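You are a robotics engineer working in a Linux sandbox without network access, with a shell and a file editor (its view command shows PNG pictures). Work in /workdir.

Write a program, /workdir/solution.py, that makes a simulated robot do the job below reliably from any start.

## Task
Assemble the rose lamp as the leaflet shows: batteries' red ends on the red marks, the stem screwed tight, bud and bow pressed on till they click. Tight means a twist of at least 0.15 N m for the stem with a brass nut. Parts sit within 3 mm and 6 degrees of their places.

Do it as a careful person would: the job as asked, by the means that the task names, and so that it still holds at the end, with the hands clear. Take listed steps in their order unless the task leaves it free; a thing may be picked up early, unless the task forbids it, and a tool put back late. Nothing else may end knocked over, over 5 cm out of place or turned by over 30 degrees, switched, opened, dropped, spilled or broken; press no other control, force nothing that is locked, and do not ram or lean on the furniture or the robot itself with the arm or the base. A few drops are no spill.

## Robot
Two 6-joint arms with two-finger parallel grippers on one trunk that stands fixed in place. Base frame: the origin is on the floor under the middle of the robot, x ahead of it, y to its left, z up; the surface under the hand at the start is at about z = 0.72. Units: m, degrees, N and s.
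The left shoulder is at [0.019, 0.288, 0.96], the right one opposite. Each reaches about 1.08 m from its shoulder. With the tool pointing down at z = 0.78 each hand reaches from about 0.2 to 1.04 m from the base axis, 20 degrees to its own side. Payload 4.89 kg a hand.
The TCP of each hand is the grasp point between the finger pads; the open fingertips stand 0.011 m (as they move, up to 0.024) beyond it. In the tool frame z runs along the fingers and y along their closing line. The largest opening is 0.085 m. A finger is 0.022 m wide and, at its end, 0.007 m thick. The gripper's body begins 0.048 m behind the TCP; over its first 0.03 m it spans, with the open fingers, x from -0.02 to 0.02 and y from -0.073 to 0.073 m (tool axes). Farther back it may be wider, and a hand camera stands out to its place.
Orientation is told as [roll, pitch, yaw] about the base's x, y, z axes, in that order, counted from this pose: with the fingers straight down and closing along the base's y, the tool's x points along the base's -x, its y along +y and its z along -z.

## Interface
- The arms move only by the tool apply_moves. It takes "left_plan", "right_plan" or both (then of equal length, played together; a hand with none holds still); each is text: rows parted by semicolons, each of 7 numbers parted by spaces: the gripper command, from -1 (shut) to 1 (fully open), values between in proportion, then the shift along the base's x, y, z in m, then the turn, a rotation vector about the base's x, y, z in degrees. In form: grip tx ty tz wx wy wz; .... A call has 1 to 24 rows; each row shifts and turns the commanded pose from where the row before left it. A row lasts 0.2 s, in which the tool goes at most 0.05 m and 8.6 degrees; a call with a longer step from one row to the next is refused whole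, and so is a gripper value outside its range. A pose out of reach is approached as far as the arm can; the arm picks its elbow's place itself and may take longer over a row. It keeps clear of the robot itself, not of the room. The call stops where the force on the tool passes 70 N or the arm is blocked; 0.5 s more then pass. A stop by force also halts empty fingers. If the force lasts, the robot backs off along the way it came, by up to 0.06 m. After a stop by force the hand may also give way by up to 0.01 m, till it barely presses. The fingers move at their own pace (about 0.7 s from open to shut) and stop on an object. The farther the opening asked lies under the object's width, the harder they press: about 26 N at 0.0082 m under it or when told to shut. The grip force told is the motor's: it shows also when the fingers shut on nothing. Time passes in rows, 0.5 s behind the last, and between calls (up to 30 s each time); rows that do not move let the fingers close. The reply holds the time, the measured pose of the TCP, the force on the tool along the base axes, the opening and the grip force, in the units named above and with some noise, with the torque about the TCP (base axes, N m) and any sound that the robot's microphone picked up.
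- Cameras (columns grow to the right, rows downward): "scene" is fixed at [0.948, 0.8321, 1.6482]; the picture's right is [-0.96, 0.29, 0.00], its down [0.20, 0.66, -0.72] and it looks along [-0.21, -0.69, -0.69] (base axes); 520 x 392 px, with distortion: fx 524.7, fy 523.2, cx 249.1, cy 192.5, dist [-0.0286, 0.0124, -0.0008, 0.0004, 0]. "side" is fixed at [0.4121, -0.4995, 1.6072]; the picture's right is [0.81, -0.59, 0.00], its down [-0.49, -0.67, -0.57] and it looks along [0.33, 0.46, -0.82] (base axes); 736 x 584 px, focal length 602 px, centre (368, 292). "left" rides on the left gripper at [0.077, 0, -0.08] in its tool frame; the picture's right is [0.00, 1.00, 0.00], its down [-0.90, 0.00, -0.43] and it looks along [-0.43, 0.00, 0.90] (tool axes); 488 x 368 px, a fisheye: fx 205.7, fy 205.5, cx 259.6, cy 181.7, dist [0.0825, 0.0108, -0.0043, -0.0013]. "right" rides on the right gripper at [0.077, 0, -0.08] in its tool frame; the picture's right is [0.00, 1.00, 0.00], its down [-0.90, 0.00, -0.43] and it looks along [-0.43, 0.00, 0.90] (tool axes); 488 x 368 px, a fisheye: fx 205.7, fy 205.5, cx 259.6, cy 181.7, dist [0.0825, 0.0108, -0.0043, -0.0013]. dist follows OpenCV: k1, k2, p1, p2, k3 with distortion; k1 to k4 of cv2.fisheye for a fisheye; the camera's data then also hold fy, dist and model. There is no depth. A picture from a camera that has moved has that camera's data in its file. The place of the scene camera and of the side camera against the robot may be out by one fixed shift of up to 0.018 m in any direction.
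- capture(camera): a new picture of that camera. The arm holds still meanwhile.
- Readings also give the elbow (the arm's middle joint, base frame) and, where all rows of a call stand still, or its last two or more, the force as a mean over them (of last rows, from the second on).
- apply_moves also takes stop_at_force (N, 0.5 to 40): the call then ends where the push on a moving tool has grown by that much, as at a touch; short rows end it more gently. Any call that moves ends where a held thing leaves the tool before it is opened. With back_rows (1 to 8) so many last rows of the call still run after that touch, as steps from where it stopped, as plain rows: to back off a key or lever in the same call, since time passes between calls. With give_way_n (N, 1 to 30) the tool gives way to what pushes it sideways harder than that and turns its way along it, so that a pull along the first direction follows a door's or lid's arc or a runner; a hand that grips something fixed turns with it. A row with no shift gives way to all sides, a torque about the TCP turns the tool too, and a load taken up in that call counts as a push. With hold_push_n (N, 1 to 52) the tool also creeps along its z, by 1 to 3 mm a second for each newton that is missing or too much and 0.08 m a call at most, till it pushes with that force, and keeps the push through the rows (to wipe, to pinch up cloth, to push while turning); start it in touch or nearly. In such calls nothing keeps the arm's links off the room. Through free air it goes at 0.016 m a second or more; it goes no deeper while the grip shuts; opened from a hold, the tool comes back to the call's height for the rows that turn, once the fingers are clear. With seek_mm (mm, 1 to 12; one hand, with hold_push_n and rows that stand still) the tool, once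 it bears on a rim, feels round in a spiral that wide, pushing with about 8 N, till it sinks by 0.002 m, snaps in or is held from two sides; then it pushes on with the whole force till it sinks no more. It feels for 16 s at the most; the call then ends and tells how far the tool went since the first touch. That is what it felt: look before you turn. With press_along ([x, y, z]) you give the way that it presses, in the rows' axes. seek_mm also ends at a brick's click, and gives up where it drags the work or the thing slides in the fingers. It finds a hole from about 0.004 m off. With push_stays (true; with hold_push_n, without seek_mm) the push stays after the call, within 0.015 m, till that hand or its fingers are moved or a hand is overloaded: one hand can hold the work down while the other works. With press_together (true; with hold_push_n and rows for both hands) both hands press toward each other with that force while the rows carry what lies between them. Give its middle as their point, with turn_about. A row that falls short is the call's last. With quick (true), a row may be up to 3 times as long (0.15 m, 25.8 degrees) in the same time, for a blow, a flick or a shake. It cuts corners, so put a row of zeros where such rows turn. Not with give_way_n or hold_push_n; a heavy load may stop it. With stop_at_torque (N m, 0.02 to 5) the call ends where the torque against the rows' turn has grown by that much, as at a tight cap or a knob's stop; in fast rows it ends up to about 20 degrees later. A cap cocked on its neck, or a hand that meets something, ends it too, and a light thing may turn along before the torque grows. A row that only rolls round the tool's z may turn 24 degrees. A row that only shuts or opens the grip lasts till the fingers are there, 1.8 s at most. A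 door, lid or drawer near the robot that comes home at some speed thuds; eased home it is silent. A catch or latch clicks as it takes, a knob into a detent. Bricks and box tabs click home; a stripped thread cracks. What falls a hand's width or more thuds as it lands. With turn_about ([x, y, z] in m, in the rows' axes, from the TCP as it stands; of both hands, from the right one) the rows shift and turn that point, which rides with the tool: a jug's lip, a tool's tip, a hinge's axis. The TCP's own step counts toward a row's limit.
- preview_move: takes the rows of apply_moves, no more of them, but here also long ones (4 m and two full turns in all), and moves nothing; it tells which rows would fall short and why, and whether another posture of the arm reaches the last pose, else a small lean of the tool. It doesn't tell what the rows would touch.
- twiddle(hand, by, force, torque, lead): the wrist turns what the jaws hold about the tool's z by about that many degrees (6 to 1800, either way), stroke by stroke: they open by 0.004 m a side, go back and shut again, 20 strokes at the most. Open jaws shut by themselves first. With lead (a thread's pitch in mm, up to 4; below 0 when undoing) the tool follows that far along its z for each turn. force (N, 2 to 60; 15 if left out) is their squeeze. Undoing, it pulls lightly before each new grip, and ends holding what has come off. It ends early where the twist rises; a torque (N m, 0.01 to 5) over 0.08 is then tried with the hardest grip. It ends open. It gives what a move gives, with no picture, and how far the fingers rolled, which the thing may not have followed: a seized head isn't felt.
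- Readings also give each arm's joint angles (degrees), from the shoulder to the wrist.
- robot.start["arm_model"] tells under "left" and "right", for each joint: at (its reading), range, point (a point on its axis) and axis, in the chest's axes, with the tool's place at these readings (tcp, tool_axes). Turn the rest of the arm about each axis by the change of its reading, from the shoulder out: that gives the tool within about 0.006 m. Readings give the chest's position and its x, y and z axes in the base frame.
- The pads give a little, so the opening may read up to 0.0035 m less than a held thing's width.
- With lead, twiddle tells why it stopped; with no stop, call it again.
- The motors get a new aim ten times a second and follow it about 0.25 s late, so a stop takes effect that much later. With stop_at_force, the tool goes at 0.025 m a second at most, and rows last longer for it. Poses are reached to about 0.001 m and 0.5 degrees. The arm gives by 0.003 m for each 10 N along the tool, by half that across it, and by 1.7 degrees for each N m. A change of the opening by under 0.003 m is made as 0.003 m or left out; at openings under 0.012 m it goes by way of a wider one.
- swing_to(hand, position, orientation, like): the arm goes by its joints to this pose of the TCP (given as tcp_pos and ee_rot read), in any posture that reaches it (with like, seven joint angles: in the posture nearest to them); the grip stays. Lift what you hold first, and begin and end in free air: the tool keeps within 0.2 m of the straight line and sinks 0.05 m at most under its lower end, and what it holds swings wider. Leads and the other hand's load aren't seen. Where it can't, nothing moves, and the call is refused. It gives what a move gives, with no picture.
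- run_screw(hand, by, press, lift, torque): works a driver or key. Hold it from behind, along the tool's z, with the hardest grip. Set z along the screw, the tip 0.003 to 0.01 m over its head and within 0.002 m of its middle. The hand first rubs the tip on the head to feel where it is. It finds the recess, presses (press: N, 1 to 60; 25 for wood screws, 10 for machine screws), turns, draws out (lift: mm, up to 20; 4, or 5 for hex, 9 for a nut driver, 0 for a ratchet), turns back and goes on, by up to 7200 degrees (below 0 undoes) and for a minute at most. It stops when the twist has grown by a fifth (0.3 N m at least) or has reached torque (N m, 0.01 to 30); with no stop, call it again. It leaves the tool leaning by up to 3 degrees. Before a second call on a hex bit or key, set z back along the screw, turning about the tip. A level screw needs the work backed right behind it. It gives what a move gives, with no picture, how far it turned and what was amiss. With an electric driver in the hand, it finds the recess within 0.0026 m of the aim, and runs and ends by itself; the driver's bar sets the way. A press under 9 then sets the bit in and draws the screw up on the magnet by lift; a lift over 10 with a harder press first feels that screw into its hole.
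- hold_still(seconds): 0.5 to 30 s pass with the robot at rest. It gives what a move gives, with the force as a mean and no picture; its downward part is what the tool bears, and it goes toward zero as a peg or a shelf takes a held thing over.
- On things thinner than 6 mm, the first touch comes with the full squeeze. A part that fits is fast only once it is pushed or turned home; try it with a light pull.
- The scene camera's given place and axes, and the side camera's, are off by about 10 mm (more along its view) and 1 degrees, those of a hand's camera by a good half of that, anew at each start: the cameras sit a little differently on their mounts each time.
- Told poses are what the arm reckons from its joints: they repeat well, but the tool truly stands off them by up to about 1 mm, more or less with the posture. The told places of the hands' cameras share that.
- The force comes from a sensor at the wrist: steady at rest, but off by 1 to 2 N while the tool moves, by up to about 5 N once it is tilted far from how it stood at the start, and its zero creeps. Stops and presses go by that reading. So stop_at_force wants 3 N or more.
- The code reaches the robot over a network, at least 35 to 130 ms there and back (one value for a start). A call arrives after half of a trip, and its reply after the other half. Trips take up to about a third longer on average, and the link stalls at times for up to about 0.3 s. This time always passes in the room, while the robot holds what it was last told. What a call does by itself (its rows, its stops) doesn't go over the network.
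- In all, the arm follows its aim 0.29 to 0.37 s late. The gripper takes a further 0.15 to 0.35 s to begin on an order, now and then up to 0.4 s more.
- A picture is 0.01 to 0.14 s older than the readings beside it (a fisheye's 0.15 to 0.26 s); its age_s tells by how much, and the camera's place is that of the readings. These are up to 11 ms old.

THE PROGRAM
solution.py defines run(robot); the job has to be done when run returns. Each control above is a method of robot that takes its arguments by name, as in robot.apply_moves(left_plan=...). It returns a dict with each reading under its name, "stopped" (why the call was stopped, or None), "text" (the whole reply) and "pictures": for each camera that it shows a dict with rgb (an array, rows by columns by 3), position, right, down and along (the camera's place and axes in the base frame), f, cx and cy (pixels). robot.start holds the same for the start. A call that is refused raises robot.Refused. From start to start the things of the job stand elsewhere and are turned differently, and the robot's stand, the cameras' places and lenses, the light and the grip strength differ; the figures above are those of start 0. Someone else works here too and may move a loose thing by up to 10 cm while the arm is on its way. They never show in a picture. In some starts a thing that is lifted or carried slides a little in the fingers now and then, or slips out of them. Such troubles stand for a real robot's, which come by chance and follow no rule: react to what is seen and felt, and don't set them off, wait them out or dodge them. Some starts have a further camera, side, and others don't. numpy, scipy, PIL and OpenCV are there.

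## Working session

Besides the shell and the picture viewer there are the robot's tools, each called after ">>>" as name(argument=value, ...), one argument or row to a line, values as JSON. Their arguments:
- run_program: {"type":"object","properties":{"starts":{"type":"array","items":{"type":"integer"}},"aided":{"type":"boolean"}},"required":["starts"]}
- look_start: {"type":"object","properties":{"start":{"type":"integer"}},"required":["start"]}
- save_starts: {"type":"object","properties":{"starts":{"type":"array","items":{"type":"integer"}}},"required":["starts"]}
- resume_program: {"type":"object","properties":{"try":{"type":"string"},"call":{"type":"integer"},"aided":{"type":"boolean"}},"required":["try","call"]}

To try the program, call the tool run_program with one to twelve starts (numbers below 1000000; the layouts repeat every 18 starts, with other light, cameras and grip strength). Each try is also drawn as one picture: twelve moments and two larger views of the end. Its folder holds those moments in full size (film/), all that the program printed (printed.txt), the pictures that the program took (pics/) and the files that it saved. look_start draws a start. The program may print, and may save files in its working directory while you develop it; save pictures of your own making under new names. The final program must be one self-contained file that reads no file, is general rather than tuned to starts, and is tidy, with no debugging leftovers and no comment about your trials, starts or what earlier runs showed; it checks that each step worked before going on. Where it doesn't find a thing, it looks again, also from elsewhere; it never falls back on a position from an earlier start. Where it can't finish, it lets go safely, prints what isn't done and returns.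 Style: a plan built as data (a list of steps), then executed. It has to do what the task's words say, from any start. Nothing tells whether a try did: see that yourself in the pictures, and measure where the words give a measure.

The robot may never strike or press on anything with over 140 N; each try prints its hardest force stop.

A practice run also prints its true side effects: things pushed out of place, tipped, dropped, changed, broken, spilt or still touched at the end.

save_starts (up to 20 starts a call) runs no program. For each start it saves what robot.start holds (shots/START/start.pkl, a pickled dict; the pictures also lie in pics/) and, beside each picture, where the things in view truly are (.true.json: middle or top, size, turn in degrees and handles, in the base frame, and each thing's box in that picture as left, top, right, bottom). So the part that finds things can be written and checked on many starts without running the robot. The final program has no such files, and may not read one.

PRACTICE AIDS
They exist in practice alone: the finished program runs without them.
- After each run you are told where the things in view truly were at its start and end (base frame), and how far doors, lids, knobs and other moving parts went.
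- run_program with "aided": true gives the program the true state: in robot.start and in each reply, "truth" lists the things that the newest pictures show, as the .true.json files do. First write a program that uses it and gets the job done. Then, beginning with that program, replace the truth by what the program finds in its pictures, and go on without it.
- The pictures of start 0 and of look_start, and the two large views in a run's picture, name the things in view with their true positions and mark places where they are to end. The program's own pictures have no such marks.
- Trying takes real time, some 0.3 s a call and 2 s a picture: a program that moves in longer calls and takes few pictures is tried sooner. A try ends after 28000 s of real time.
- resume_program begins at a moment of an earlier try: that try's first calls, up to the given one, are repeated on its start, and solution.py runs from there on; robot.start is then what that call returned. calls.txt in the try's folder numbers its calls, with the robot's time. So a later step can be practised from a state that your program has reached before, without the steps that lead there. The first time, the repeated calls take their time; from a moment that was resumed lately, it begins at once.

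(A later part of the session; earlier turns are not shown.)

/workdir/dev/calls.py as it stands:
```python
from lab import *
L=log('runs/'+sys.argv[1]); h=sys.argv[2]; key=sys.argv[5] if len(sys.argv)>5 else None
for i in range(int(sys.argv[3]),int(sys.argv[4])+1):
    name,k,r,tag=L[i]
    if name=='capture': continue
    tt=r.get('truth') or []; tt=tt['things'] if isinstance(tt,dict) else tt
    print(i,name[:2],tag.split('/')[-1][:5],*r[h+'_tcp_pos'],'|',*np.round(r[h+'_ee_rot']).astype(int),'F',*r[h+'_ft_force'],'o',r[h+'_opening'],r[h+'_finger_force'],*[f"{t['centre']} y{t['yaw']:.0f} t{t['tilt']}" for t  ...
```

>>> run_program(
  starts=[72,73,74,75,76,77],
  aided=true,
)

```text
start 72: the program ran to its end; ended at 2155 s after 1093 calls; force stops 0; side effects: none; picture: runs/056_start72/film.png
truly, at the start (base frame, m): round lamp base middle [0.739, -0.134, 0.745], turned -94.0 degrees; white battery with a red end middle [0.591, -0.124, 0.731], turned 165.0 degrees; white battery with a red end middle [0.592, -0.008, 0.727], turned -127.0 degrees; moss green cover middle [0.79, -0.287, 0.729], turned -92.0 degrees; sleeve with two leaves middle [0.69, 0.044, 0.747], turned -87.0 degrees; pale green calyx middle [0.661, -0.297, 0.728], turned -4.0 degrees; wide red petal cup middle [0.897, 0.222, 0.737], turned 121.0 degrees; narrow pink petal cup middle [0.765, 0.06, 0.749], turned -144.0 degrees; clear dome middle [0.664, -0.4, 0.813], turned -89.0 degrees; stem with a brass nut middle [0.847, -0.149, 0.728], turned -46.0 degrees; cream light bud middle [0.631, -0.274, 0.729], turned 118.0 degrees; purple rosette bow middle [0.78, -0.391, 0.732], turned -119.0 degrees; gold grooved post middle [0.735, 0.255, 0.812], turned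 -180.0 degrees; yellow posy middle [0.68, 0.255, 0.754], turned -90.0 degrees; gold grooved post middle [0.735, 0.335, 0.812], turned -180.0 degrees; white name card middle [0.62, 0.295, 0.745], turned -90.0 degrees
truly, at the end (base frame, m): round lamp base middle [0.737, -0.132, 0.745], turned -102.0 degrees; white battery with a red end middle [0.71, -0.127, 0.735], turned -102.0 degrees; white battery with a red end middle [0.765, -0.138, 0.735], turned 78.0 degrees; moss green cover middle [0.737, -0.132, 0.752], turned -83.0 degrees; sleeve with two leaves middle [0.738, -0.132, 0.791], turned -102.0 degrees; pale green calyx middle [0.738, -0.134, 0.816], turned -61.0 degrees; wide red petal cup middle [0.737, -0.132, 0.839], turned 27.0 degrees; narrow pink petal cup middle [0.737, -0.133, 0.849], turned -153.0 degrees; clear dome middle [0.737, -0.132, 0.84], turned -42.0 degrees; stem with a brass nut middle [0.737, -0.132, 0.803], turned 13.0 degrees; cream light bud middle [0.737, -0.132, 0.861], turned 134.0 degrees; purple rosette bow middle [0.737, -0.132, 0.939], turned -107.0 degrees; pink flower crown middle [0.62, 0.5, 0.751], turned -90.0 degrees; white name card middle [0.62, 0.295, 0.745], turned -90.0 degrees; yellow posy middle [0.68, 0.335, 0.754], turned -90.0 degrees; folded teal t-shirt middle [0.7, -0.622, 0.751], turned -89.0 degrees
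Setback at 'slide the red cup on': the red cup has moved.

start 73: the program ran to its end; ended at 1882 s after 938 calls; force stops 0; side effects: none; picture: runs/056_start73/film.png
truly, at the start (base frame, m): round lamp base middle [0.78, -0.03, 0.745], turned -87.0 degrees; white battery with a red end middle [0.893, -0.006, 0.727], turned 34.0 degrees; white battery with a red end middle [0.667, -0.176, 0.727], turned -86.0 degrees; moss green cover middle [0.848, -0.21, 0.729], turned -92.0 degrees; sleeve with two leaves middle [0.66, 0.089, 0.737], turned -160.0 degrees; pale green calyx middle [0.825, 0.113, 0.738], turned 31.0 degrees; wide red petal cup middle [1.005, 0.325, 0.737], turned -145.0 degrees; narrow pink petal cup middle [0.792, 0.223, 0.749], turned -5.0 degrees; clear dome middle [0.714, -0.289, 0.813], turned -94.0 degrees; stem with a brass nut middle [0.657, 0.26, 0.729], turned 177.0 degrees; cream light bud middle [0.731, 0.172, 0.739], turned -94.0 degrees; purple rosette bow middle [0.747, -0.149, 0.732], turned -65.0 degrees; gold grooved post middle [0.785, 0.355, 0.812], turned -180.0 degrees; yellow posy middle [0.73, 0.355, 0.754], turned -90.0 degrees; white name card middle [0.67, 0.395, 0.745], turned -90.0 degrees; gold grooved post middle [0.785, 0.435, 0.812], turned -180.0 degrees
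truly, at the end (base frame, m): round lamp base middle [0.782, -0.031, 0.745], turned -94.0 degrees; white battery with a red end middle [0.811, -0.033, 0.735], turned 86.0 degrees; white battery with a red end middle [0.754, -0.03, 0.735], turned -94.0 degrees; moss green cover middle [0.782, -0.032, 0.752], turned -83.0 degrees; sleeve with two leaves middle [0.783, -0.031, 0.791], turned -176.0 degrees; pale green calyx middle [0.782, -0.029, 0.816], turned 93.0 degrees; wide red petal cup middle [0.782, -0.031, 0.839], turned -112.0 degrees; narrow pink petal cup middle [0.782, -0.031, 0.849], turned 53.0 degrees; clear dome middle [0.782, -0.031, 0.84], turned 159.0 degrees; stem with a brass nut middle [0.782, -0.031, 0.803], turned 161.0 degrees; cream light bud middle [0.782, -0.031, 0.861], turned 160.0 degrees; purple rosette bow middle [0.782, -0.031, 0.939], turned -63.0 degrees; pink flower crown middle [0.67, 0.6, 0.751], turned -90.0 degrees; white name card middle [0.67, 0.395, 0.745], turned -90.0 degrees; yellow posy middle [0.73, 0.435, 0.754], turned -90.0 degrees; folded teal t-shirt middle [0.75, -0.522, 0.751], turned -89.0 degrees
Setback at 'press the bud on': the bud has moved.

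start 74: the program ran to its end; ended at 2381 s after 1262 calls; force stops 0; side effects: none; picture: runs/056_start74/film.png
truly, at the start (base frame, m): round lamp base middle [0.818, -0.086, 0.745], turned -92.0 degrees; white battery with a red end middle [0.751, -0.229, 0.727], turned 37.0 degrees; white battery with a red end middle [0.628, 0.011, 0.727], turned -11.0 degrees; moss green cover middle [0.861, -0.225, 0.729], turned 90.0 degrees; sleeve with two leaves middle [0.797, 0.04, 0.747], turned 160.0 degrees; pale green calyx middle [0.628, -0.048, 0.728], turned 7.0 degrees; wide red petal cup middle [0.739, 0.145, 0.747], turned -42.0 degrees; narrow pink petal cup middle [0.896, 0.141, 0.739], turned -63.0 degrees; clear dome middle [0.709, -0.353, 0.813], turned 159.0 degrees; stem with a brass nut middle [0.84, 0.244, 0.729], turned -100.0 degrees; cream light bud middle [0.669, 0.09, 0.729], turned -161.0 degrees; purple rosette bow middle [0.902, -0.354, 0.732], turned -80.0 degrees; gold grooved post middle [0.785, 0.305, 0.812], turned -180.0 degrees; yellow posy middle [0.73, 0.305, 0.754], turned -90.0 degrees; gold grooved post middle [0.785, 0.385, 0.812], turned -180.0 degrees; white name card middle [0.67, 0.345, 0.745], turned -90.0 degrees
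truly, at the end (base frame, m): round lamp base middle [0.818, -0.086, 0.745], turned -101.0 degrees; white battery with a red end middle [0.846, -0.091, 0.735], turned 79.0 degrees; moss green cover middle [0.819, -0.086, 0.752], turned 98.0 degrees; sleeve with two leaves middle [0.818, -0.086, 0.791], turned 175.0 degrees; pale green calyx middle [0.82, -0.086, 0.816], turned 3.0 degrees; wide red petal cup middle [0.818, -0.085, 0.839], turned -8.0 degrees; narrow pink petal cup middle [0.818, -0.086, 0.849], turned -129.0 degrees; clear dome middle [0.817, -0.085, 0.84], turned -74.0 degrees; stem with a brass nut middle [0.818, -0.086, 0.803], turned -133.0 degrees; cream light bud middle [0.818, -0.086, 0.861], turned -169.0 degrees; purple rosette bow middle [0.817, -0.085, 0.939], turned -122.0 degrees; pink flower crown middle [0.67, 0.55, 0.751], turned -90.0 degrees; white name card middle [0.67, 0.345, 0.745], turned -90.0 degrees; yellow posy middle [0.73, 0.385, 0.754], turned -90.0 degrees; folded teal t-shirt middle [0.75, -0.572, 0.751], turned -89.0 degrees; gold grooved post middle [0.785, 0.385, 0.812], turned -180.0 degrees
Setback at 'lay in the first battery': the first battery has moved.
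Setback at 'put the dome on': the dome does not find its way in.

start 75: the program ran to its end; ended at 1916 s after 915 calls; force stops 0; side effects: none; picture: runs/056_start75/film.png
truly, at the start (base frame, m): round lamp base middle [0.82, -0.01, 0.745], turned -109.0 degrees; white battery with a red end middle [0.711, -0.162, 0.727], turned 75.0 degrees; white battery with a red end middle [0.779, -0.146, 0.727], turned -129.0 degrees; moss green cover middle [0.944, -0.27, 0.729], turned -9.0 degrees; sleeve with two leaves middle [0.647, 0.045, 0.737], turned -81.0 degrees; pale green calyx middle [0.664, 0.162, 0.728], turned -175.0 degrees; wide red petal cup middle [0.774, 0.164, 0.747], turned 100.0 degrees; narrow pink petal cup middle [0.879, 0.178, 0.739], turned -43.0 degrees; clear dome middle [0.729, -0.273, 0.813], turned -87.0 degrees; stem with a brass nut middle [0.664, 0.285, 0.728], turned 156.0 degrees; cream light bud middle [0.868, 0.35, 0.729], turned 166.0 degrees; purple rosette bow middle [0.631, -0.144, 0.732], turned 159.0 degrees; yellow posy middle [0.73, 0.355, 0.754], turned -90.0 degrees; white name card middle [0.67, 0.395, 0.745], turned -90.0 degrees; gold grooved post middle [0.785, 0.355, 0.812], turned -180.0 degrees; yellow posy middle [0.73, 0.435, 0.754], turned -90.0 degrees
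truly, at the end (base frame, m): round lamp base middle [0.823, -0.011, 0.745], turned -113.0 degrees; white battery with a red end middle [0.849, -0.022, 0.735], turned 67.0 degrees; white battery with a red end middle [0.798, 0.0, 0.735], turned -113.0 degrees; moss green cover middle [0.824, -0.011, 0.752], turned 46.0 degrees; sleeve with two leaves middle [0.824, -0.011, 0.791], turned -89.0 degrees; pale green calyx middle [0.823, -0.013, 0.816], turned -109.0 degrees; wide red petal cup middle [0.823, -0.011, 0.839], turned 165.0 degrees; narrow pink petal cup middle [0.823, -0.011, 0.849], turned 23.0 degrees; clear dome middle [0.824, -0.01, 0.84], turned 80.0 degrees; stem with a brass nut middle [0.823, -0.011, 0.803], turned 54.0 degrees; cream light bud middle [0.823, -0.011, 0.861], turned 75.0 degrees; purple rosette bow middle [0.824, -0.01, 0.939], turned 72.0 degrees; pink flower crown middle [0.67, 0.6, 0.751], turned -90.0 degrees; white name card middle [0.67, 0.395, 0.745], turned -90.0 degrees; yellow posy middle [0.73, 0.435, 0.754], turned -90.0 degrees; folded teal t-shirt middle [0.75, -0.522, 0.751], turned -89.0 degrees

start 76: the program ran to its end; ended at 2162 s after 1074 calls; force stops 0; side effects: none; picture: runs/056_start76/film.png
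truly, at the start (base frame, m): round lamp base middle [0.83, -0.083, 0.745], turned 73.0 degrees; white battery with a red end middle [0.681, -0.109, 0.727], turned -100.0 degrees; white battery with a red end middle [0.948, -0.086, 0.727], turned -44.0 degrees; moss green cover middle [0.91, -0.347, 0.729], turned -9.0 degrees; sleeve with two leaves middle [0.84, 0.103, 0.747], turned -151.0 degrees; pale green calyx middle [0.705, 0.191, 0.728], turned -138.0 degrees; wide red petal cup middle [0.931, 0.245, 0.737], turned 5.0 degrees; narrow pink petal cup middle [0.678, 0.016, 0.739], turned -4.0 degrees; clear dome middle [0.744, -0.305, 0.813], turned 99.0 degrees; stem with a brass nut middle [0.745, 0.088, 0.733], turned 131.0 degrees; cream light bud middle [0.914, -0.225, 0.729], turned -39.0 degrees; purple rosette bow middle [0.664, -0.188, 0.732], turned -100.0 degrees; white name card middle [0.72, 0.345, 0.745], turned -90.0 degrees; yellow posy middle [0.78, 0.305, 0.754], turned -90.0 degrees; gold grooved post middle [0.835, 0.305, 0.812], turned -180.0 degrees; yellow posy middle [0.78, 0.385, 0.754], turned -90.0 degrees
truly, at the end (base frame, m): round lamp base middle [0.834, -0.082, 0.745], turned 61.0 degrees; white battery with a red end middle [0.809, -0.069, 0.735], turned -119.0 degrees; white battery with a red end middle [0.859, -0.095, 0.735], turned 61.0 degrees; moss green cover middle [0.834, -0.083, 0.752], turned 9.0 degrees; sleeve with two leaves middle [0.834, -0.083, 0.791], turned -103.0 degrees; pale green calyx middle [0.832, -0.082, 0.816], turned 171.0 degrees; wide red petal cup middle [0.834, -0.082, 0.839], turned -70.0 degrees; narrow pink petal cup middle [0.834, -0.082, 0.849], turned -53.0 degrees; clear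 dome middle [0.834, -0.083, 0.84], turned -126.0 degrees; stem with a brass nut middle [0.834, -0.082, 0.803], turned 115.0 degrees; cream light bud middle [0.834, -0.082, 0.861], turned -91.0 degrees; purple rosette bow middle [0.834, -0.083, 0.939], turned -166.0 degrees; pink flower crown middle [0.72, 0.55, 0.751], turned -90.0 degrees; white name card middle [0.72, 0.345, 0.745], turned -90.0 degrees; yellow posy middle [0.78, 0.385, 0.754], turned -90.0 degrees
Setback at 'slide the pink cup on': the pink cup has slid in the fingers.

start 77: the program ran to its end; ended at 2047 s after 1027 calls; force stops 0; side effects: none; picture: runs/056_start77/film.png
truly, at the start (base frame, m): round lamp base middle [0.764, -0.031, 0.745], turned -85.0 degrees; white battery with a red end middle [0.689, -0.047, 0.727], turned -105.0 degrees; white battery with a red end middle [0.843, 0.084, 0.727], turned 85.0 degrees; moss green cover middle [0.754, -0.284, 0.729], turned -20.0 degrees; sleeve with two leaves middle [0.593, 0.077, 0.737], turned -109.0 degrees; pale green calyx middle [0.65, 0.077, 0.729], turned 101.0 degrees; wide red petal cup middle [0.936, 0.322, 0.737], turned 166.0 degrees; narrow pink petal cup middle [0.606, 0.274, 0.739], turned -9.0 degrees; clear dome middle [0.61, -0.29, 0.813], turned -93.0 degrees; stem with a brass nut middle [0.755, 0.12, 0.738], turned 177.0 degrees; cream light bud middle [0.832, 0.211, 0.729], turned -29.0 degrees; purple rosette bow middle [0.632, -0.182, 0.732], turned -20.0 degrees; gold grooved post middle [0.735, 0.355, 0.812], turned -180.0 degrees; yellow posy middle [0.68, 0.355, 0.754], turned -90.0 degrees; gold grooved post middle [0.735, 0.435, 0.812], turned -180.0 degrees; white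 name card middle [0.62, 0.395, 0.745], turned -90.0 degrees
truly, at the end (base frame, m): round lamp base middle [0.763, -0.028, 0.745], turned -93.0 degrees; white battery with a red end middle [0.791, -0.029, 0.735], turned 87.0 degrees; white battery with a red end middle [0.735, -0.026, 0.735], turned -93.0 degrees; moss green cover middle [0.763, -0.027, 0.752], turned 1.0 degrees; sleeve with two leaves middle [0.763, -0.028, 0.791], turned -124.0 degrees; pale green calyx middle [0.761, -0.026, 0.816], turned 131.0 degrees; wide red petal cup middle [0.763, -0.028, 0.839], turned 143.0 degrees; narrow pink petal cup middle [0.763, -0.028, 0.849], turned -11.0 degrees; clear dome middle [0.763, -0.026, 0.84], turned 47.0 degrees; stem with a brass nut middle [0.763, -0.028, 0.803], turned 148.0 degrees; cream light bud middle [0.763, -0.028, 0.861], turned -12.0 degrees; purple rosette bow middle [0.763, -0.026, 0.939], turned 42.0 degrees; pink flower crown middle [0.62, 0.6, 0.751], turned -90.0 degrees; white name card middle [0.62, 0.395, 0.745], turned -90.0 degrees; yellow posy middle [0.68, 0.435, 0.754], turned -90.0 degrees; folded teal t-shirt middle [0.7, -0.522, 0.751], turned -89.0 degrees
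```

```bash
cd /workdir; ./keep 056; W=170 ./tl 056_start74 "Done: press the bud" ; W=170 ./tl 056_start74 "Done: find" "Done: put the cover"; df -h /workdir | tail -1; du -sh runs
```

```text
Done: press the bud on.
 931 locate dome [ 0.7092 -0.3531 0.813 ] tilt 0 | err [ 0.2 -0.1 0. ] 0
 931 grasp right direct tilt 0 open 0.038 roll -5 cost 0.00
 944 took 0.0216 seen-hold [-0.2 0.1 0. ]
 948 sight cover [ 0.8177 -0.0855 0.7516] tilt 0 | err [-1.3 0.5 -0.4] 0 cam [-0.03 -0.01 0.31] a 0.55 drift [-0.5 -0.5 0. ] 
 960 feel True [-0.3 0.1 11.8] [-0.6 0.5 0.8]
 965 feel True [-0.5 -0.2 12.2] [-0.1 -0.1 1.7]
 967 feel True [-0.1 -0.2 11.9] [0.1 0. 0.4]
 972 feel True [ 0.5 -0. 11.7] [0.6 0.4 1. ]
 977 feel True [ 0.2 0.2 11.8] [1.2 0.4 0.6]
 982 feel True [ 0.2 -0.6 12.3] [-0.6 0. 1.3]
 987 feel True [ 0.1 -0.1 12.1] [0.5 0.2 1.3]
 992 feel True [-0.1 -0.1 11.8] [-0.7 0. 0.5]
 997 feel True [-0.3 0.5 12. ] [-0.3 -0.1 0.4]
 1002 feel True [ 0.7 -0.1 12.2] [-0.7 0. 1. ]
 1007 feel True [ 0.3 -0.8 12.1] [-0.2 -0.3 0.6]
 1012 feel True [ 0.1 -0.1 12.4] [ 0.3 -0.2 0.7]
 1017 feel True [-0.3 0. 12.3] [0.3 0.1 1.4]
 1022 feel True [-0.5 -0.3 12.5] [0.3 0. 0.7]
 1027 feel True [ 0.1 -0.3 12.2] [0.1 0.4 0.8]
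 1032 feel True [ 0.6 0. 12.5] [0. 0. 1.3]
 1037 feel True [-0.4 0. 12.5] [-0.1 0.6 0.9]
 1042 feel True [-0.2 0.6 12.4] [0. 0.3 0.7]
 1047 feel True [ 0.2 0.1 12.3] [-0.1 0.6 0.5]
 1052 feel True [-0.3 -0.2 12.3] [-1.4 -0.1 0.9]
 1057 feel True [-0.7 -0.1 12.8] [ 0.1 -0.3 0.5]
 1062 feel True [ 0.5 0. 12.5] [-0.3 -0.3 0.4]
 1067 feel True [-0.7 -0.6 12.7] [0.3 0.4 0.6]
 1072 feel True [ 0.3 0.1 12.8] [-0.9 -0.1 1. ]
 1077 feel True [ 0.7 -0.3 12.9] [ 0.6 -0.6 1.3]
 1082 feel True [ 0.2 0. 12.8] [-0.8 0. 0.9]
 1087 feel True [-0.3 -0.3 12.9] [0.5 0.3 0.7]
 1092 feel True [ 0.2 0.5 12.7] [0.5 0.4 0.8]
 1097 feel True [-0. 0.6 12.7] [-0.1 0.1 1.1]
 1102 feel True [ 0.7 0.5 12.7] [ 0.2 -0.2 0.7]
 1107 feel True [ 0.3 0.5 12.6] [0.4 0.7 0.9]
 1112 feel True [ 0.9 0.7 12.5] [0.3 0.1 1.5]
 1117 feel True [ 0.4 -0.1 12.7] [-0.6 0.8 1.1]
 1122 feel True [-0.3 0.5 13. ] [0.1 0.3 2. ]
 1127 feel True [ 0.2 0.3 12.8] [-0.7 1. 0.9]
 1132 feel True [-1. 0.7 12.3] [-1.2 0.7 0.8]
 1137 feel True [-0.3 0.3 12.1] [-0.1 0.6 0.8]
Setback at 'put the dome on': the dome does not find its way in.
 1146 feel False [-0.1 -0.6 -0.1] [ 0.6 -0.2 -0.5]
 1147 feel True [-0.2 -0.6 14.1] [-0.4 0. 1.2]
 1149 put [ 0.786 -0.25 0.982] tilt 0
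 1158 locate dome [ 0.783 -0.2489 0.813 ] tilt 0 | err [-0. 0.1 0. ] 0
 1158 grasp right direct tilt 0 open 0.038 roll -5 cost 0.00
 1171 took 0.0216 seen-hold [-0.6 -0.2 -0. ]
 1175 sight cover [ 0.8179 -0.0853 0.7516] tilt 0 | err [-1.1 0.7 -0.4] 0 cam [-0.03 -0.01 0.32] a 0.58 drift [-0.1 -0. -0. ] 
 1188 feel True [ 0.1 -0.1 11.5] [0.2 0.2 1.2]
 1193 feel True [-0.3 -0.2 11.8] [-0.2 0.5 0.7]
 1198 feel True [-0.5 -0.2 11.7] [-0.3 -0.6 1. ]
 1203 feel True [ 0.6 -0.3 11.4] [ 0.3 -0.2 1. ]
 1208 sight dome [ 0.8164 -0.0845 0.8424] tilt 0 | err [-0.6 0.5 2.4] 0 cam [-0. 0. 0.36] a 0.73
 1215 feel True [0.5 0.4 6.4] [0. 0.2 1.3]
 1216 secure True excess -0.6
Done: put the dome on.
 1225 locate bow [ 0.9016 -0.3543 0.7325] tilt 0 | err [-0.4 -0.3 0.5] 0
 1225 grasp right direct tilt 0 open 0.062 roll -2 cost 0.00
 1237 took 0.0448 seen-hold [ 0.3 -0.3 0. ]
 1240 sight dome [ 0.817 -0.085 0.8394] tilt 0 | err [ 0. -0. -0.6] 0 cam [-0. -0. 0.36] a 0.66 drift [-0.2 -0.1 -0. ] 
 1247 feel True [-0. 0.6 10.2] [-0.3 0.5 1.2]
 1252 sight bow [ 0.8173 -0.0851 0.9397] tilt 0 | err [ 0.3 -0.1 -0.3] 0 cam [-0. 0. 0.2] a 0.75
 >> 1259 2372.1 ['heard: snap']
 1259 feel True [ 0.3 -0.6 7.5] [-0.6 -0.1 1.2]
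 1260 secure True excess 0.5
Done: press the bow on.
Done: find the parts.
 62 sight base [ 0.8179 -0.0864 0.745 ] tilt 0 | err [-0.1 -0.4 0. ] 0 cam [-0. -0. 0.22] a 0.82
 71 locate first battery [ 0.7512 -0.2293 0.7267] tilt 0 | err [ 0.2 -0.3 -0.3] 0 yaw 37.0/37.0
 71 grasp right direct tilt 10 open 0.030 roll 150 cost 0.41
Setback at 'lay in the first battery': the first battery has moved.
 82 sight base [ 0.8173 -0.086 0.745 ] tilt 0 | err [-0.7 0. 0. ] 0 cam [-0. 0. 0.22] a 0.85
 101 locate first battery [ 0.6753 -0.2282 0.7267] tilt 0 | err [ 0.3 -0.2 -0.3] 27 yaw 8.2/8.0
 101 grasp right relay lean 0 tilt 30 open 0.030 roll -3 cost 0.60
 113 took 0.014 seen-hold [-0.9 0.5 0.5]
 121 feel False [-0.1 0.2 -0.4] [-0.3 0. -1.7]
 122 feel True [-0.4 0.5 11.2] [-0.5 -0.9 -0.3]
 125 put [ 0.727 -0.173 0.82 ] tilt 30
 134 locate first battery [ 0.7381 -0.1731 0.7267] tilt 0 | err [ 0.1 -0.1 -0.3] 23 yaw -0.1/0.0
 134 grasp right direct tilt 0 open 0.030 roll 9 cost 0.00
 146 took 0.014 seen-hold [-2. 0.4 -0. ]
 149 sight base [ 0.8178 -0.0863 0.745 ] tilt 0 | err [-0.2 -0.3 0. ] 0 cam [-0. -0. 0.22] a 0.86 drift [ 0.9 -0.1 0. ] 
 158 feel True [-0. -0.1 8.6] [-0.1 0.6 1.4]
 163 sight base [ 0.8176 -0.0855 0.745 ] tilt 0 | err [-0.4 0.5 0. ] 0 cam [ 0. -0. 0.22] a 0.87
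 172 feel True [ 0.2 -0.2 6.5] [-0.2 0.3 1.8]
 173 secure True excess -0.5
 176 sight base [ 0.8176 -0.0858 0.745 ] tilt 0 | err [-0.4 0.2 0. ] 0 cam [ 0. -0. 0.22] a 0.86
Done: lay in the first battery.
 179 sight base [ 0.8176 -0.0858 0.745 ] tilt 0 | err [-0.4 0.2 0. ] 0 cam [ 0. -0. 0.22] a 0.86
 191 locate second battery [0.6271 0.0105 0.7267] tilt 0 | err [-0.9 -0.5 -0.3] 0 yaw -10.4/-11.0
 191 grasp left direct tilt 0 open 0.030 roll -14 cost 0.59
 204 took 0.014 seen-hold [-0.5 0.3 0. ]
 207 sight base [ 0.8172 -0.0868 0.745 ] tilt 0 | err [-0.8 -0.8 0. ] 0 cam [-0. -0. 0.22] a 0.79 drift [-0.4 0.2 0. ] 
 217 feel True [0.1 0.2 8.7] [-0.4 0.2 1.8]
 222 sight base [ 0.8169 -0.087 0.745 ] tilt 0 | err [-1.1 -1. 0. ] 0 cam [0. 0. 0.22] a 0.79
 231 feel True [ 0.7 -0.1 5.9] [-0.7 0.5 1.3]
 232 secure True excess -1.1
 235 sight base [ 0.8172 -0.087 0.745 ] tilt 0 | err [-0.8 -1. 0. ] 0 cam [0. 0. 0.22] a 0.78
Done: lay in the second battery.
 247 locate cover [ 0.8613 -0.2253 0.729 ] tilt 0 | err [ 0.3 -0.3 0. ] 0
 247 grasp right direct tilt 0 open 0.044 roll 6 cost 0.00
 256 took 0.0281 seen-hold [-0.4 -0.4 -0. ]
 259 sight base [ 0.8183 -0.0865 0.745 ] tilt 0 | err [ 0.3 -0.5 0. ] 0 cam [-0. -0. 0.22] a 0.65 drift [0.1 0. 0. ] 
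 267 feel True [0.8 0.8 9.2] [-0.8 0.4 2.3]
 272 sight cover [ 0.8185 -0.0862 0.7522] tilt 0 | err [-0.5 -0.2 0.2] 0 cam [-0. -0. 0.2] a 0.88
 280 feel True [0.5 0.4 6.6] [-0.6 -0.2 0.6]
 281 secure True excess -0.4
Done: put the cover in.
/dev/vda        252G  4.8G   77G   6% /
3.3G	runs
```

View /workdir/runs/056_start74/film.png

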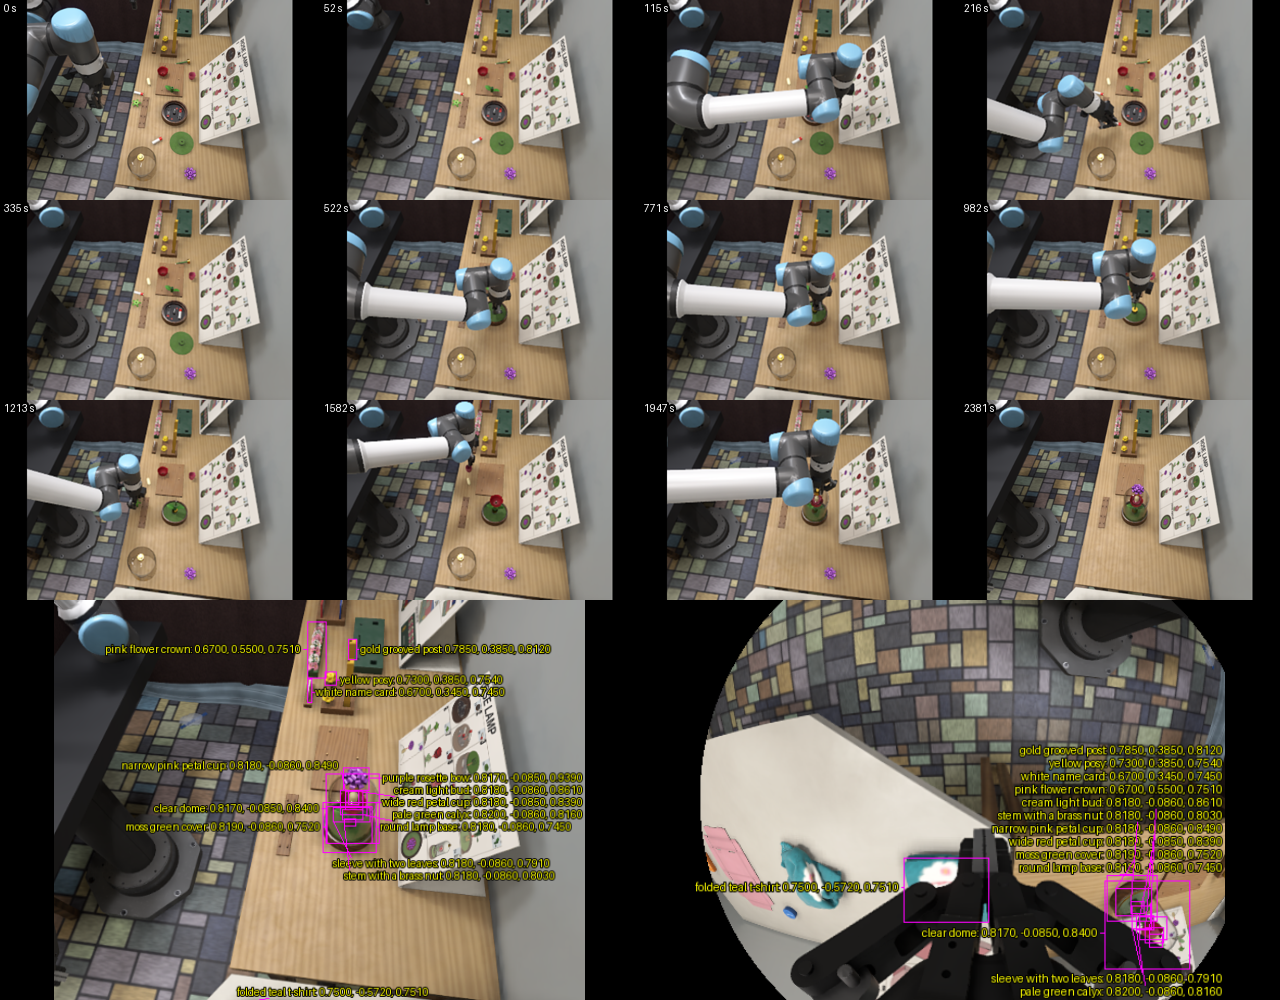

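```bash
cd /workdir && ./py dev/calls.py 056_start74 right 940 985 dome | cut -c1-200; ./py dev/calls.py 056_start74 right 1186 1206 dome | cut -c1-200; for d in runs/056* runs/051* runs/045* runs/040*; do echo $d; sed -n '/Done: press the bud/,/Done: put the dome/p' $d/trace.txt | grep -A1 "held dome" | grep feel | head -3; done
```

```text
940 ap feel 0.7093 -0.3531 0.9078 | 0 0 -1 F 0.3 0.4 0.8 o 0.038 0.2 [0.709, -0.353, 0.813] y159 t0
941 ap take 0.7093 -0.3531 0.9078 | 0 0 -1 F 0.3 0.5 0.9 o 0.0216 35.8 [0.709, -0.353, 0.813] y159 t0
942 ho take 0.7093 -0.3531 0.9078 | 0 0 -1 F 0.0 0.3 0.7 o 0.0216 35.6 [0.709, -0.353, 0.813] y159 t0
944 ap take 0.7093 -0.3531 0.9281 | 0 0 -1 F 0.4 0.6 -0.6 o 0.0216 36.2 [0.709, -0.353, 0.833] y159 t0
945 ap sight 0.7515 -0.1634 0.9732 | 0 0 -121 F -0.1 0.0 0.0 o 0.0216 36.0 [0.751, -0.163, 0.878] y38 t0
946 ap sight 0.7513 -0.1633 0.973 | 0 0 -121 F 0.3 0.3 0.0 o 0.0216 35.9 [0.751, -0.163, 0.878] y38 t0
947 ho sight 0.7513 -0.1633 0.973 | 0 0 -121 F 0.0 0.6 -0.1 o 0.0216 36.1 [0.751, -0.163, 0.878] y38 t0
949 ap carry 0.8175 -0.0857 1.0821 | 0 0 -105 F -0.2 0.6 -1.0 o 0.0212 35.7 [0.817, -0.086, 0.985] y59 t0
950 ap carry 0.8176 -0.0856 1.083 | 0 0 -105 F -0.4 0.3 -0.3 o 0.0212 36.0 [0.818, -0.085, 0.985] y58 t0
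951 ap carry 0.8176 -0.0856 1.0828 | 0 0 -105 F -0.3 0.3 -0.2 o 0.0212 36.1 [0.817, -0.085, 0.985] y59 t0
952 ho carry 0.8176 -0.0856 1.0827 | 0 0 -105 F -0.4 -0.1 -0.2 o 0.0212 35.7 [0.817, -0.085, 0.985] y59 t0
954 ap feel 0.8178 -0.085 1.0588 | 0 0 -105 F 0.4 0.4 -0.6 o 0.0212 35.4 [0.818, -0.085, 0.961] y59 t0
955 ap feel 0.8175 -0.0853 1.0344 | 0 0 -105 F 0.4 0.7 -0.7 o 0.0212 35.8 [0.817, -0.085, 0.937] y59 t0
956 ap feel 0.8177 -0.085 1.0108 | 0 0 -105 F -0.4 0.4 -0.6 o 0.0212 36.0 [0.817, -0.085, 0.913] y59 t0
957 ap feel 0.8175 -0.0851 0.9861 | 0 0 -105 F -0.2 0.6 -0.6 o 0.0212 35.6 [0.817, -0.085, 0.889] y59 t0
958 ap feel 0.818 -0.0858 0.9629 | 0 0 -105 F -0.8 -0.6 -0.8 o 0.0212 35.9 [0.818, -0.086, 0.865] y59 t0
959 ap feel 0.8171 -0.0856 0.939 | 0 0 -105 F -0.3 0.4 -0.4 o 0.0212 36.0 [0.817, -0.086, 0.841] y59 t0
960 ap feel 0.8173 -0.0855 0.9376 | 0 0 -105 F -0.6 0.5 0.8 o 0.0212 35.4 [0.817, -0.086, 0.84] y59 t0
961 ap carry 0.8171 -0.0855 0.9391 | 0 0 -105 F 0.5 0.0 0.3 o 0.0212 36.1 [0.817, -0.086, 0.842] y59 t0
962 ap carry 0.8193 -0.0853 0.9393 | 0 0 -105 F -0.6 0.5 -0.5 o 0.0212 36.2 [0.819, -0.085, 0.842] y59 t0
963 ap carry 0.8192 -0.0863 0.939 | 0 0 -105 F -0.5 0.5 -0.9 o 0.0212 36.2 [0.82, -0.086, 0.841] y58 t0
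964 ap carry 0.8178 -0.0853 0.9396 | 0 0 -105 F -0.2 0.2 -0.1 o 0.0212 35.7 [0.819, -0.086, 0.842] y59 t1
965 ap feel 0.8183 -0.0858 0.938 | 0 0 -105 F -0.1 -0.1 1.7 o 0.0212 35.9 [0.818, -0.086, 0.84] y59 t0
966 ap carry 0.8181 -0.0847 0.9393 | 0 0 -105 F -0.3 -0.1 -0.3 o 0.0212 35.2 [0.818, -0.085, 0.842] y59 t0
967 ap feel 0.8181 -0.0848 0.9377 | 0 0 -105 F 0.1 0.0 0.4 o 0.0212 36.4 [0.818, -0.085, 0.84] y59 t0
968 ap carry 0.8179 -0.0848 0.9393 | 0 0 -105 F 0.1 0.2 -0.9 o 0.0212 36.1 [0.818, -0.085, 0.842] y59 t0
969 ap carry 0.817 -0.0853 0.94 | 0 0 -105 F -0.2 0.5 -0.4 o 0.0212 35.4 [0.817, -0.085, 0.842] y58 t0
970 ap carry 0.8174 -0.0844 0.9391 | 0 0 -105 F 0.9 -0.1 0.0 o 0.0212 35.6 [0.817, -0.084, 0.842] y59 t0
971 ap carry 0.8174 -0.0845 0.9391 | 0 0 -105 F 0.4 0.3 0.1 o 0.0212 35.9 [0.817, -0.084, 0.842] y59 t0
972 ap feel 0.8175 -0.0846 0.9375 | 0 0 -105 F 0.6 0.4 1.0 o 0.0212 35.8 [0.817, -0.084, 0.84] y59 t0
973 ap carry 0.8176 -0.0845 0.939 | 0 0 -105 F -0.5 0.2 -0.5 o 0.0212 35.8 [0.817, -0.084, 0.842] y59 t0
974 ap carry 0.8162 -0.0857 0.9395 | 0 0 -105 F 0.9 0.2 -0.6 o 0.0212 35.5 [0.816, -0.086, 0.842] y59 t0
975 ap carry 0.8165 -0.0856 0.9391 | 0 0 -105 F 0.8 -0.3 0.8 o 0.0212 36.0 [0.817, -0.086, 0.842] y58 t0
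976 ap carry 0.8162 -0.0856 0.939 | 0 0 -105 F 1.4 0.4 -0.4 o 0.0212 35.6 [0.816, -0.085, 0.841] y59 t0
977 ap feel 0.8166 -0.0854 0.9376 | 0 0 -105 F 1.2 0.4 0.6 o 0.0212 36.4 [0.817, -0.085, 0.84] y59 t0
978 ap carry 0.8164 -0.0856 0.9393 | 0 0 -105 F 0.8 0.3 -1.1 o 0.0212 36.4 [0.816, -0.086, 0.842] y59 t0
979 ap carry 0.8163 -0.0866 0.9395 | 0 0 -105 F -0.1 -0.2 -0.3 o 0.0212 36.0 [0.817, -0.086, 0.842] y59 t1
980 ap carry 0.8172 -0.0861 0.939 | 0 0 -105 F -0.3 0.1 -0.2 o 0.0212 35.9 [0.818, -0.086, 0.842] y59 t1
981 ap carry 0.8175 -0.0874 0.9396 | 0 0 -105 F 0.1 0.0 -0.6 o 0.0212 35.8 [0.818, -0.087, 0.842] y59 t1
982 ap feel 0.8172 -0.0873 0.9381 | 0 0 -105 F -0.6 0.0 1.3 o 0.0212 36.0 [0.818, -0.087, 0.84] y59 t1
983 ap carry 0.8172 -0.0873 0.94 | 0 0 -105 F -0.4 0.0 0.0 o 0.0212 35.8 [0.818, -0.087, 0.842] y59 t1
984 ap carry 0.8178 -0.0861 0.94 | 0 0 -105 F -0.1 0.1 -0.5 o 0.0212 35.6 [0.818, -0.085, 0.842] y58 t1
985 ap carry 0.8179 -0.0872 0.9395 | 0 0 -105 F -0.4 0.1 -1.0 o 0.0212 35.9 [0.819, -0.087, 0.842] y59 t1
1186 ap feel 0.8176 -0.0854 0.963 | 0 0 -120 F -0.6 0.7 -0.4 o 0.0212 35.7 [0.817, -0.085, 0.866] y-73 t0
1187 ap feel 0.8176 -0.086 0.9391 | 0 0 -120 F -0.2 0.5 0.1 o 0.0212 36.1 [0.817, -0.086, 0.842] y-73 t0
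1188 ap feel 0.8177 -0.0856 0.9373 | 0 0 -120 F 0.2 0.2 1.2 o 0.0212 35.3 [0.817, -0.086, 0.84] y-73 t0
1189 ap carry 0.8177 -0.0858 0.9388 | 0 0 -120 F 0.2 0.3 -0.3 o 0.0212 35.7 [0.817, -0.086, 0.842] y-73 t0
1190 ap carry 0.8177 -0.0857 0.9388 | 0 0 -120 F 0.0 0.2 -0.7 o 0.0212 35.6 [0.817, -0.086, 0.842] y-73 t0
1191 ap carry 0.8197 -0.0853 0.9391 | 0 0 -120 F -0.3 0.3 -0.6 o 0.0212 35.5 [0.819, -0.086, 0.842] y-74 t1
1192 ap carry 0.8187 -0.0853 0.9388 | 0 0 -120 F -0.5 0.6 -1.2 o 0.0212 36.3 [0.818, -0.086, 0.842] y-73 t1
1193 ap feel 0.8185 -0.0857 0.9376 | 0 0 -120 F -0.2 0.5 0.7 o 0.0212 35.5 [0.818, -0.086, 0.84] y-73 t1
1194 ap carry 0.8187 -0.0854 0.9392 | 0 0 -120 F -0.3 0.3 -0.4 o 0.0212 35.8 [0.818, -0.086, 0.842] y-73 t1
1195 ap carry 0.8182 -0.0846 0.9399 | 0 0 -120 F -0.5 -0.4 -0.3 o 0.0212 35.5 [0.818, -0.085, 0.843] y-73 t0
1196 ap carry 0.8185 -0.0849 0.9384 | 0 0 -120 F 0.0 0.1 -0.6 o 0.0212 36.0 [0.818, -0.085, 0.841] y-74 t0
1197 ap carry 0.8177 -0.0846 0.9396 | 0 0 -120 F -0.4 -0.1 -0.3 o 0.0212 35.5 [0.817, -0.085, 0.842] y-73 t1
1198 ap feel 0.8177 -0.0847 0.9375 | 0 0 -120 F -0.3 -0.6 1.0 o 0.0212 36.0 [0.817, -0.085, 0.84] y-73 t0
1199 ap carry 0.8176 -0.0846 0.9392 | 0 0 -120 F -0.1 0.4 -0.1 o 0.0212 35.6 [0.817, -0.085, 0.842] y-73 t1
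1200 ap carry 0.8169 -0.0841 0.9394 | 0 0 -120 F 0.4 -0.5 -0.2 o 0.0212 35.4 [0.817, -0.085, 0.842] y-73 t0
1201 ap carry 0.8172 -0.0843 0.939 | 0 0 -120 F 0.3 0.1 -0.2 o 0.0212 36.1 [0.817, -0.085, 0.842] y-73 t0
1202 ap carry 0.8173 -0.0845 0.9395 | 0 0 -120 F 0.4 -0.6 -0.7 o 0.0212 36.1 [0.817, -0.085, 0.842] y-74 t0
1203 ap feel 0.8176 -0.0848 0.9372 | 0 0 -120 F 0.3 -0.2 1.0 o 0.0212 35.6 [0.817, -0.085, 0.84] y-74 t0
1204 ap carry 0.8166 -0.0849 0.9373 | 0 0 -120 F 0.2 0.3 1.4 o 0.0295 0.0 [0.817, -0.085, 0.84] y-74 t0
1205 ap carry 0.8166 -0.0847 0.9715 | 0 0 -120 F 0.0 0.4 0.2 o 0.0295 0.0 [0.817, -0.085, 0.84] y-74 t0
1206 ap sight 0.7792 -0.1523 1.0248 | 0 0 -120 F -0.4 0.7 0.5 o 0.0295 0.1 [0.817, -0.085, 0.84] y-74 t0
runs/056_start72
    1032 feel True [0.8 0.1 9.3] [0.2 0.1 0.4]
runs/056_start73
    877 feel True [-0.1 -0.   9.3] [-0.3 -0.1  0.3]
runs/056_start74
    960 feel True [-0.3  0.1 11.8] [-0.6  0.5  0.8]
    1188 feel True [ 0.1 -0.1 11.5] [0.2 0.2 1.2]
runs/056_start75
    858 feel True [-0.5  0.4  9.4] [-0.6 -0.7  0.9]
runs/056_start76
    995 feel True [-0.1 -0.1  8.9] [-0.6 -1.1 -0.2]
runs/056_start77
    964 feel True [ 0.6  0.2 11.1] [-1.8  0.   2.8]
runs/051_start59
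runs/051_start62
    922 feel True [ 0.4 -0.   8.9] [-0.2 -0.4  1.6]
runs/051_start65
    973 feel True [-0.   0.1  9.3] [ 0.1 -0.5  0.6]
runs/051_start66
runs/051_start70
    977 feel True [ 0.  -0.7  9. ] [0.  0.5 0.8]
runs/045_start16
runs/045_start36
    1089 feel True [1.1 0.3 9.1] [ 0.6 -1.5  1.5]
runs/045_start39
    1016 feel True [1.  0.1 9.2] [ 0.3  1.  -0.6]
runs/045_start40
runs/045_start41
runs/045_start43
    1186 feel True [-0.  -0.6  8.9] [ 0.8 -0.3  1.6]
runs/045_start44
runs/045_start47
runs/045_start48
    1665 feel True [-0.2  0.2  9.2] [-0.4 -1.3  2.8]
runs/045_start50
runs/045_start51
runs/045_start52
runs/040_start1
    929 feel True [ 0.4  0.2 10.6] [ 0.9 -0.4  0.1]
runs/040_start11
    1106 feel True [ 0.9 -0.3  9.3] [0.5 1.2 0.9]
runs/040_start12
    949 feel True [-0.1  0.2  9.1] [-0.3  0.   0.6]
runs/040_start13
    1053 feel True [ 0.  -0.3  9.2] [ 1.2 -0.6 -0.1]
runs/040_start16
runs/040_start17
    785 feel True [0.6 0.4 9.4] [ 0.5 -0.7  1.6]
runs/040_start2
    899 feel True [ 0.1  0.6 10.5] [ 0.1 -0.6  1.3]
runs/040_start5
    908 feel True [-0.3 -0.   8.6] [0.3 0.7 2. ]
runs/040_start6
    867 feel True [-0.1 -1.   9.3] [ 1.2 -0.4  0.5]
runs/040_start9
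    923 feel True [ 0.5 -0.2  9.1] [ 0.1  1.  -0.2]
```

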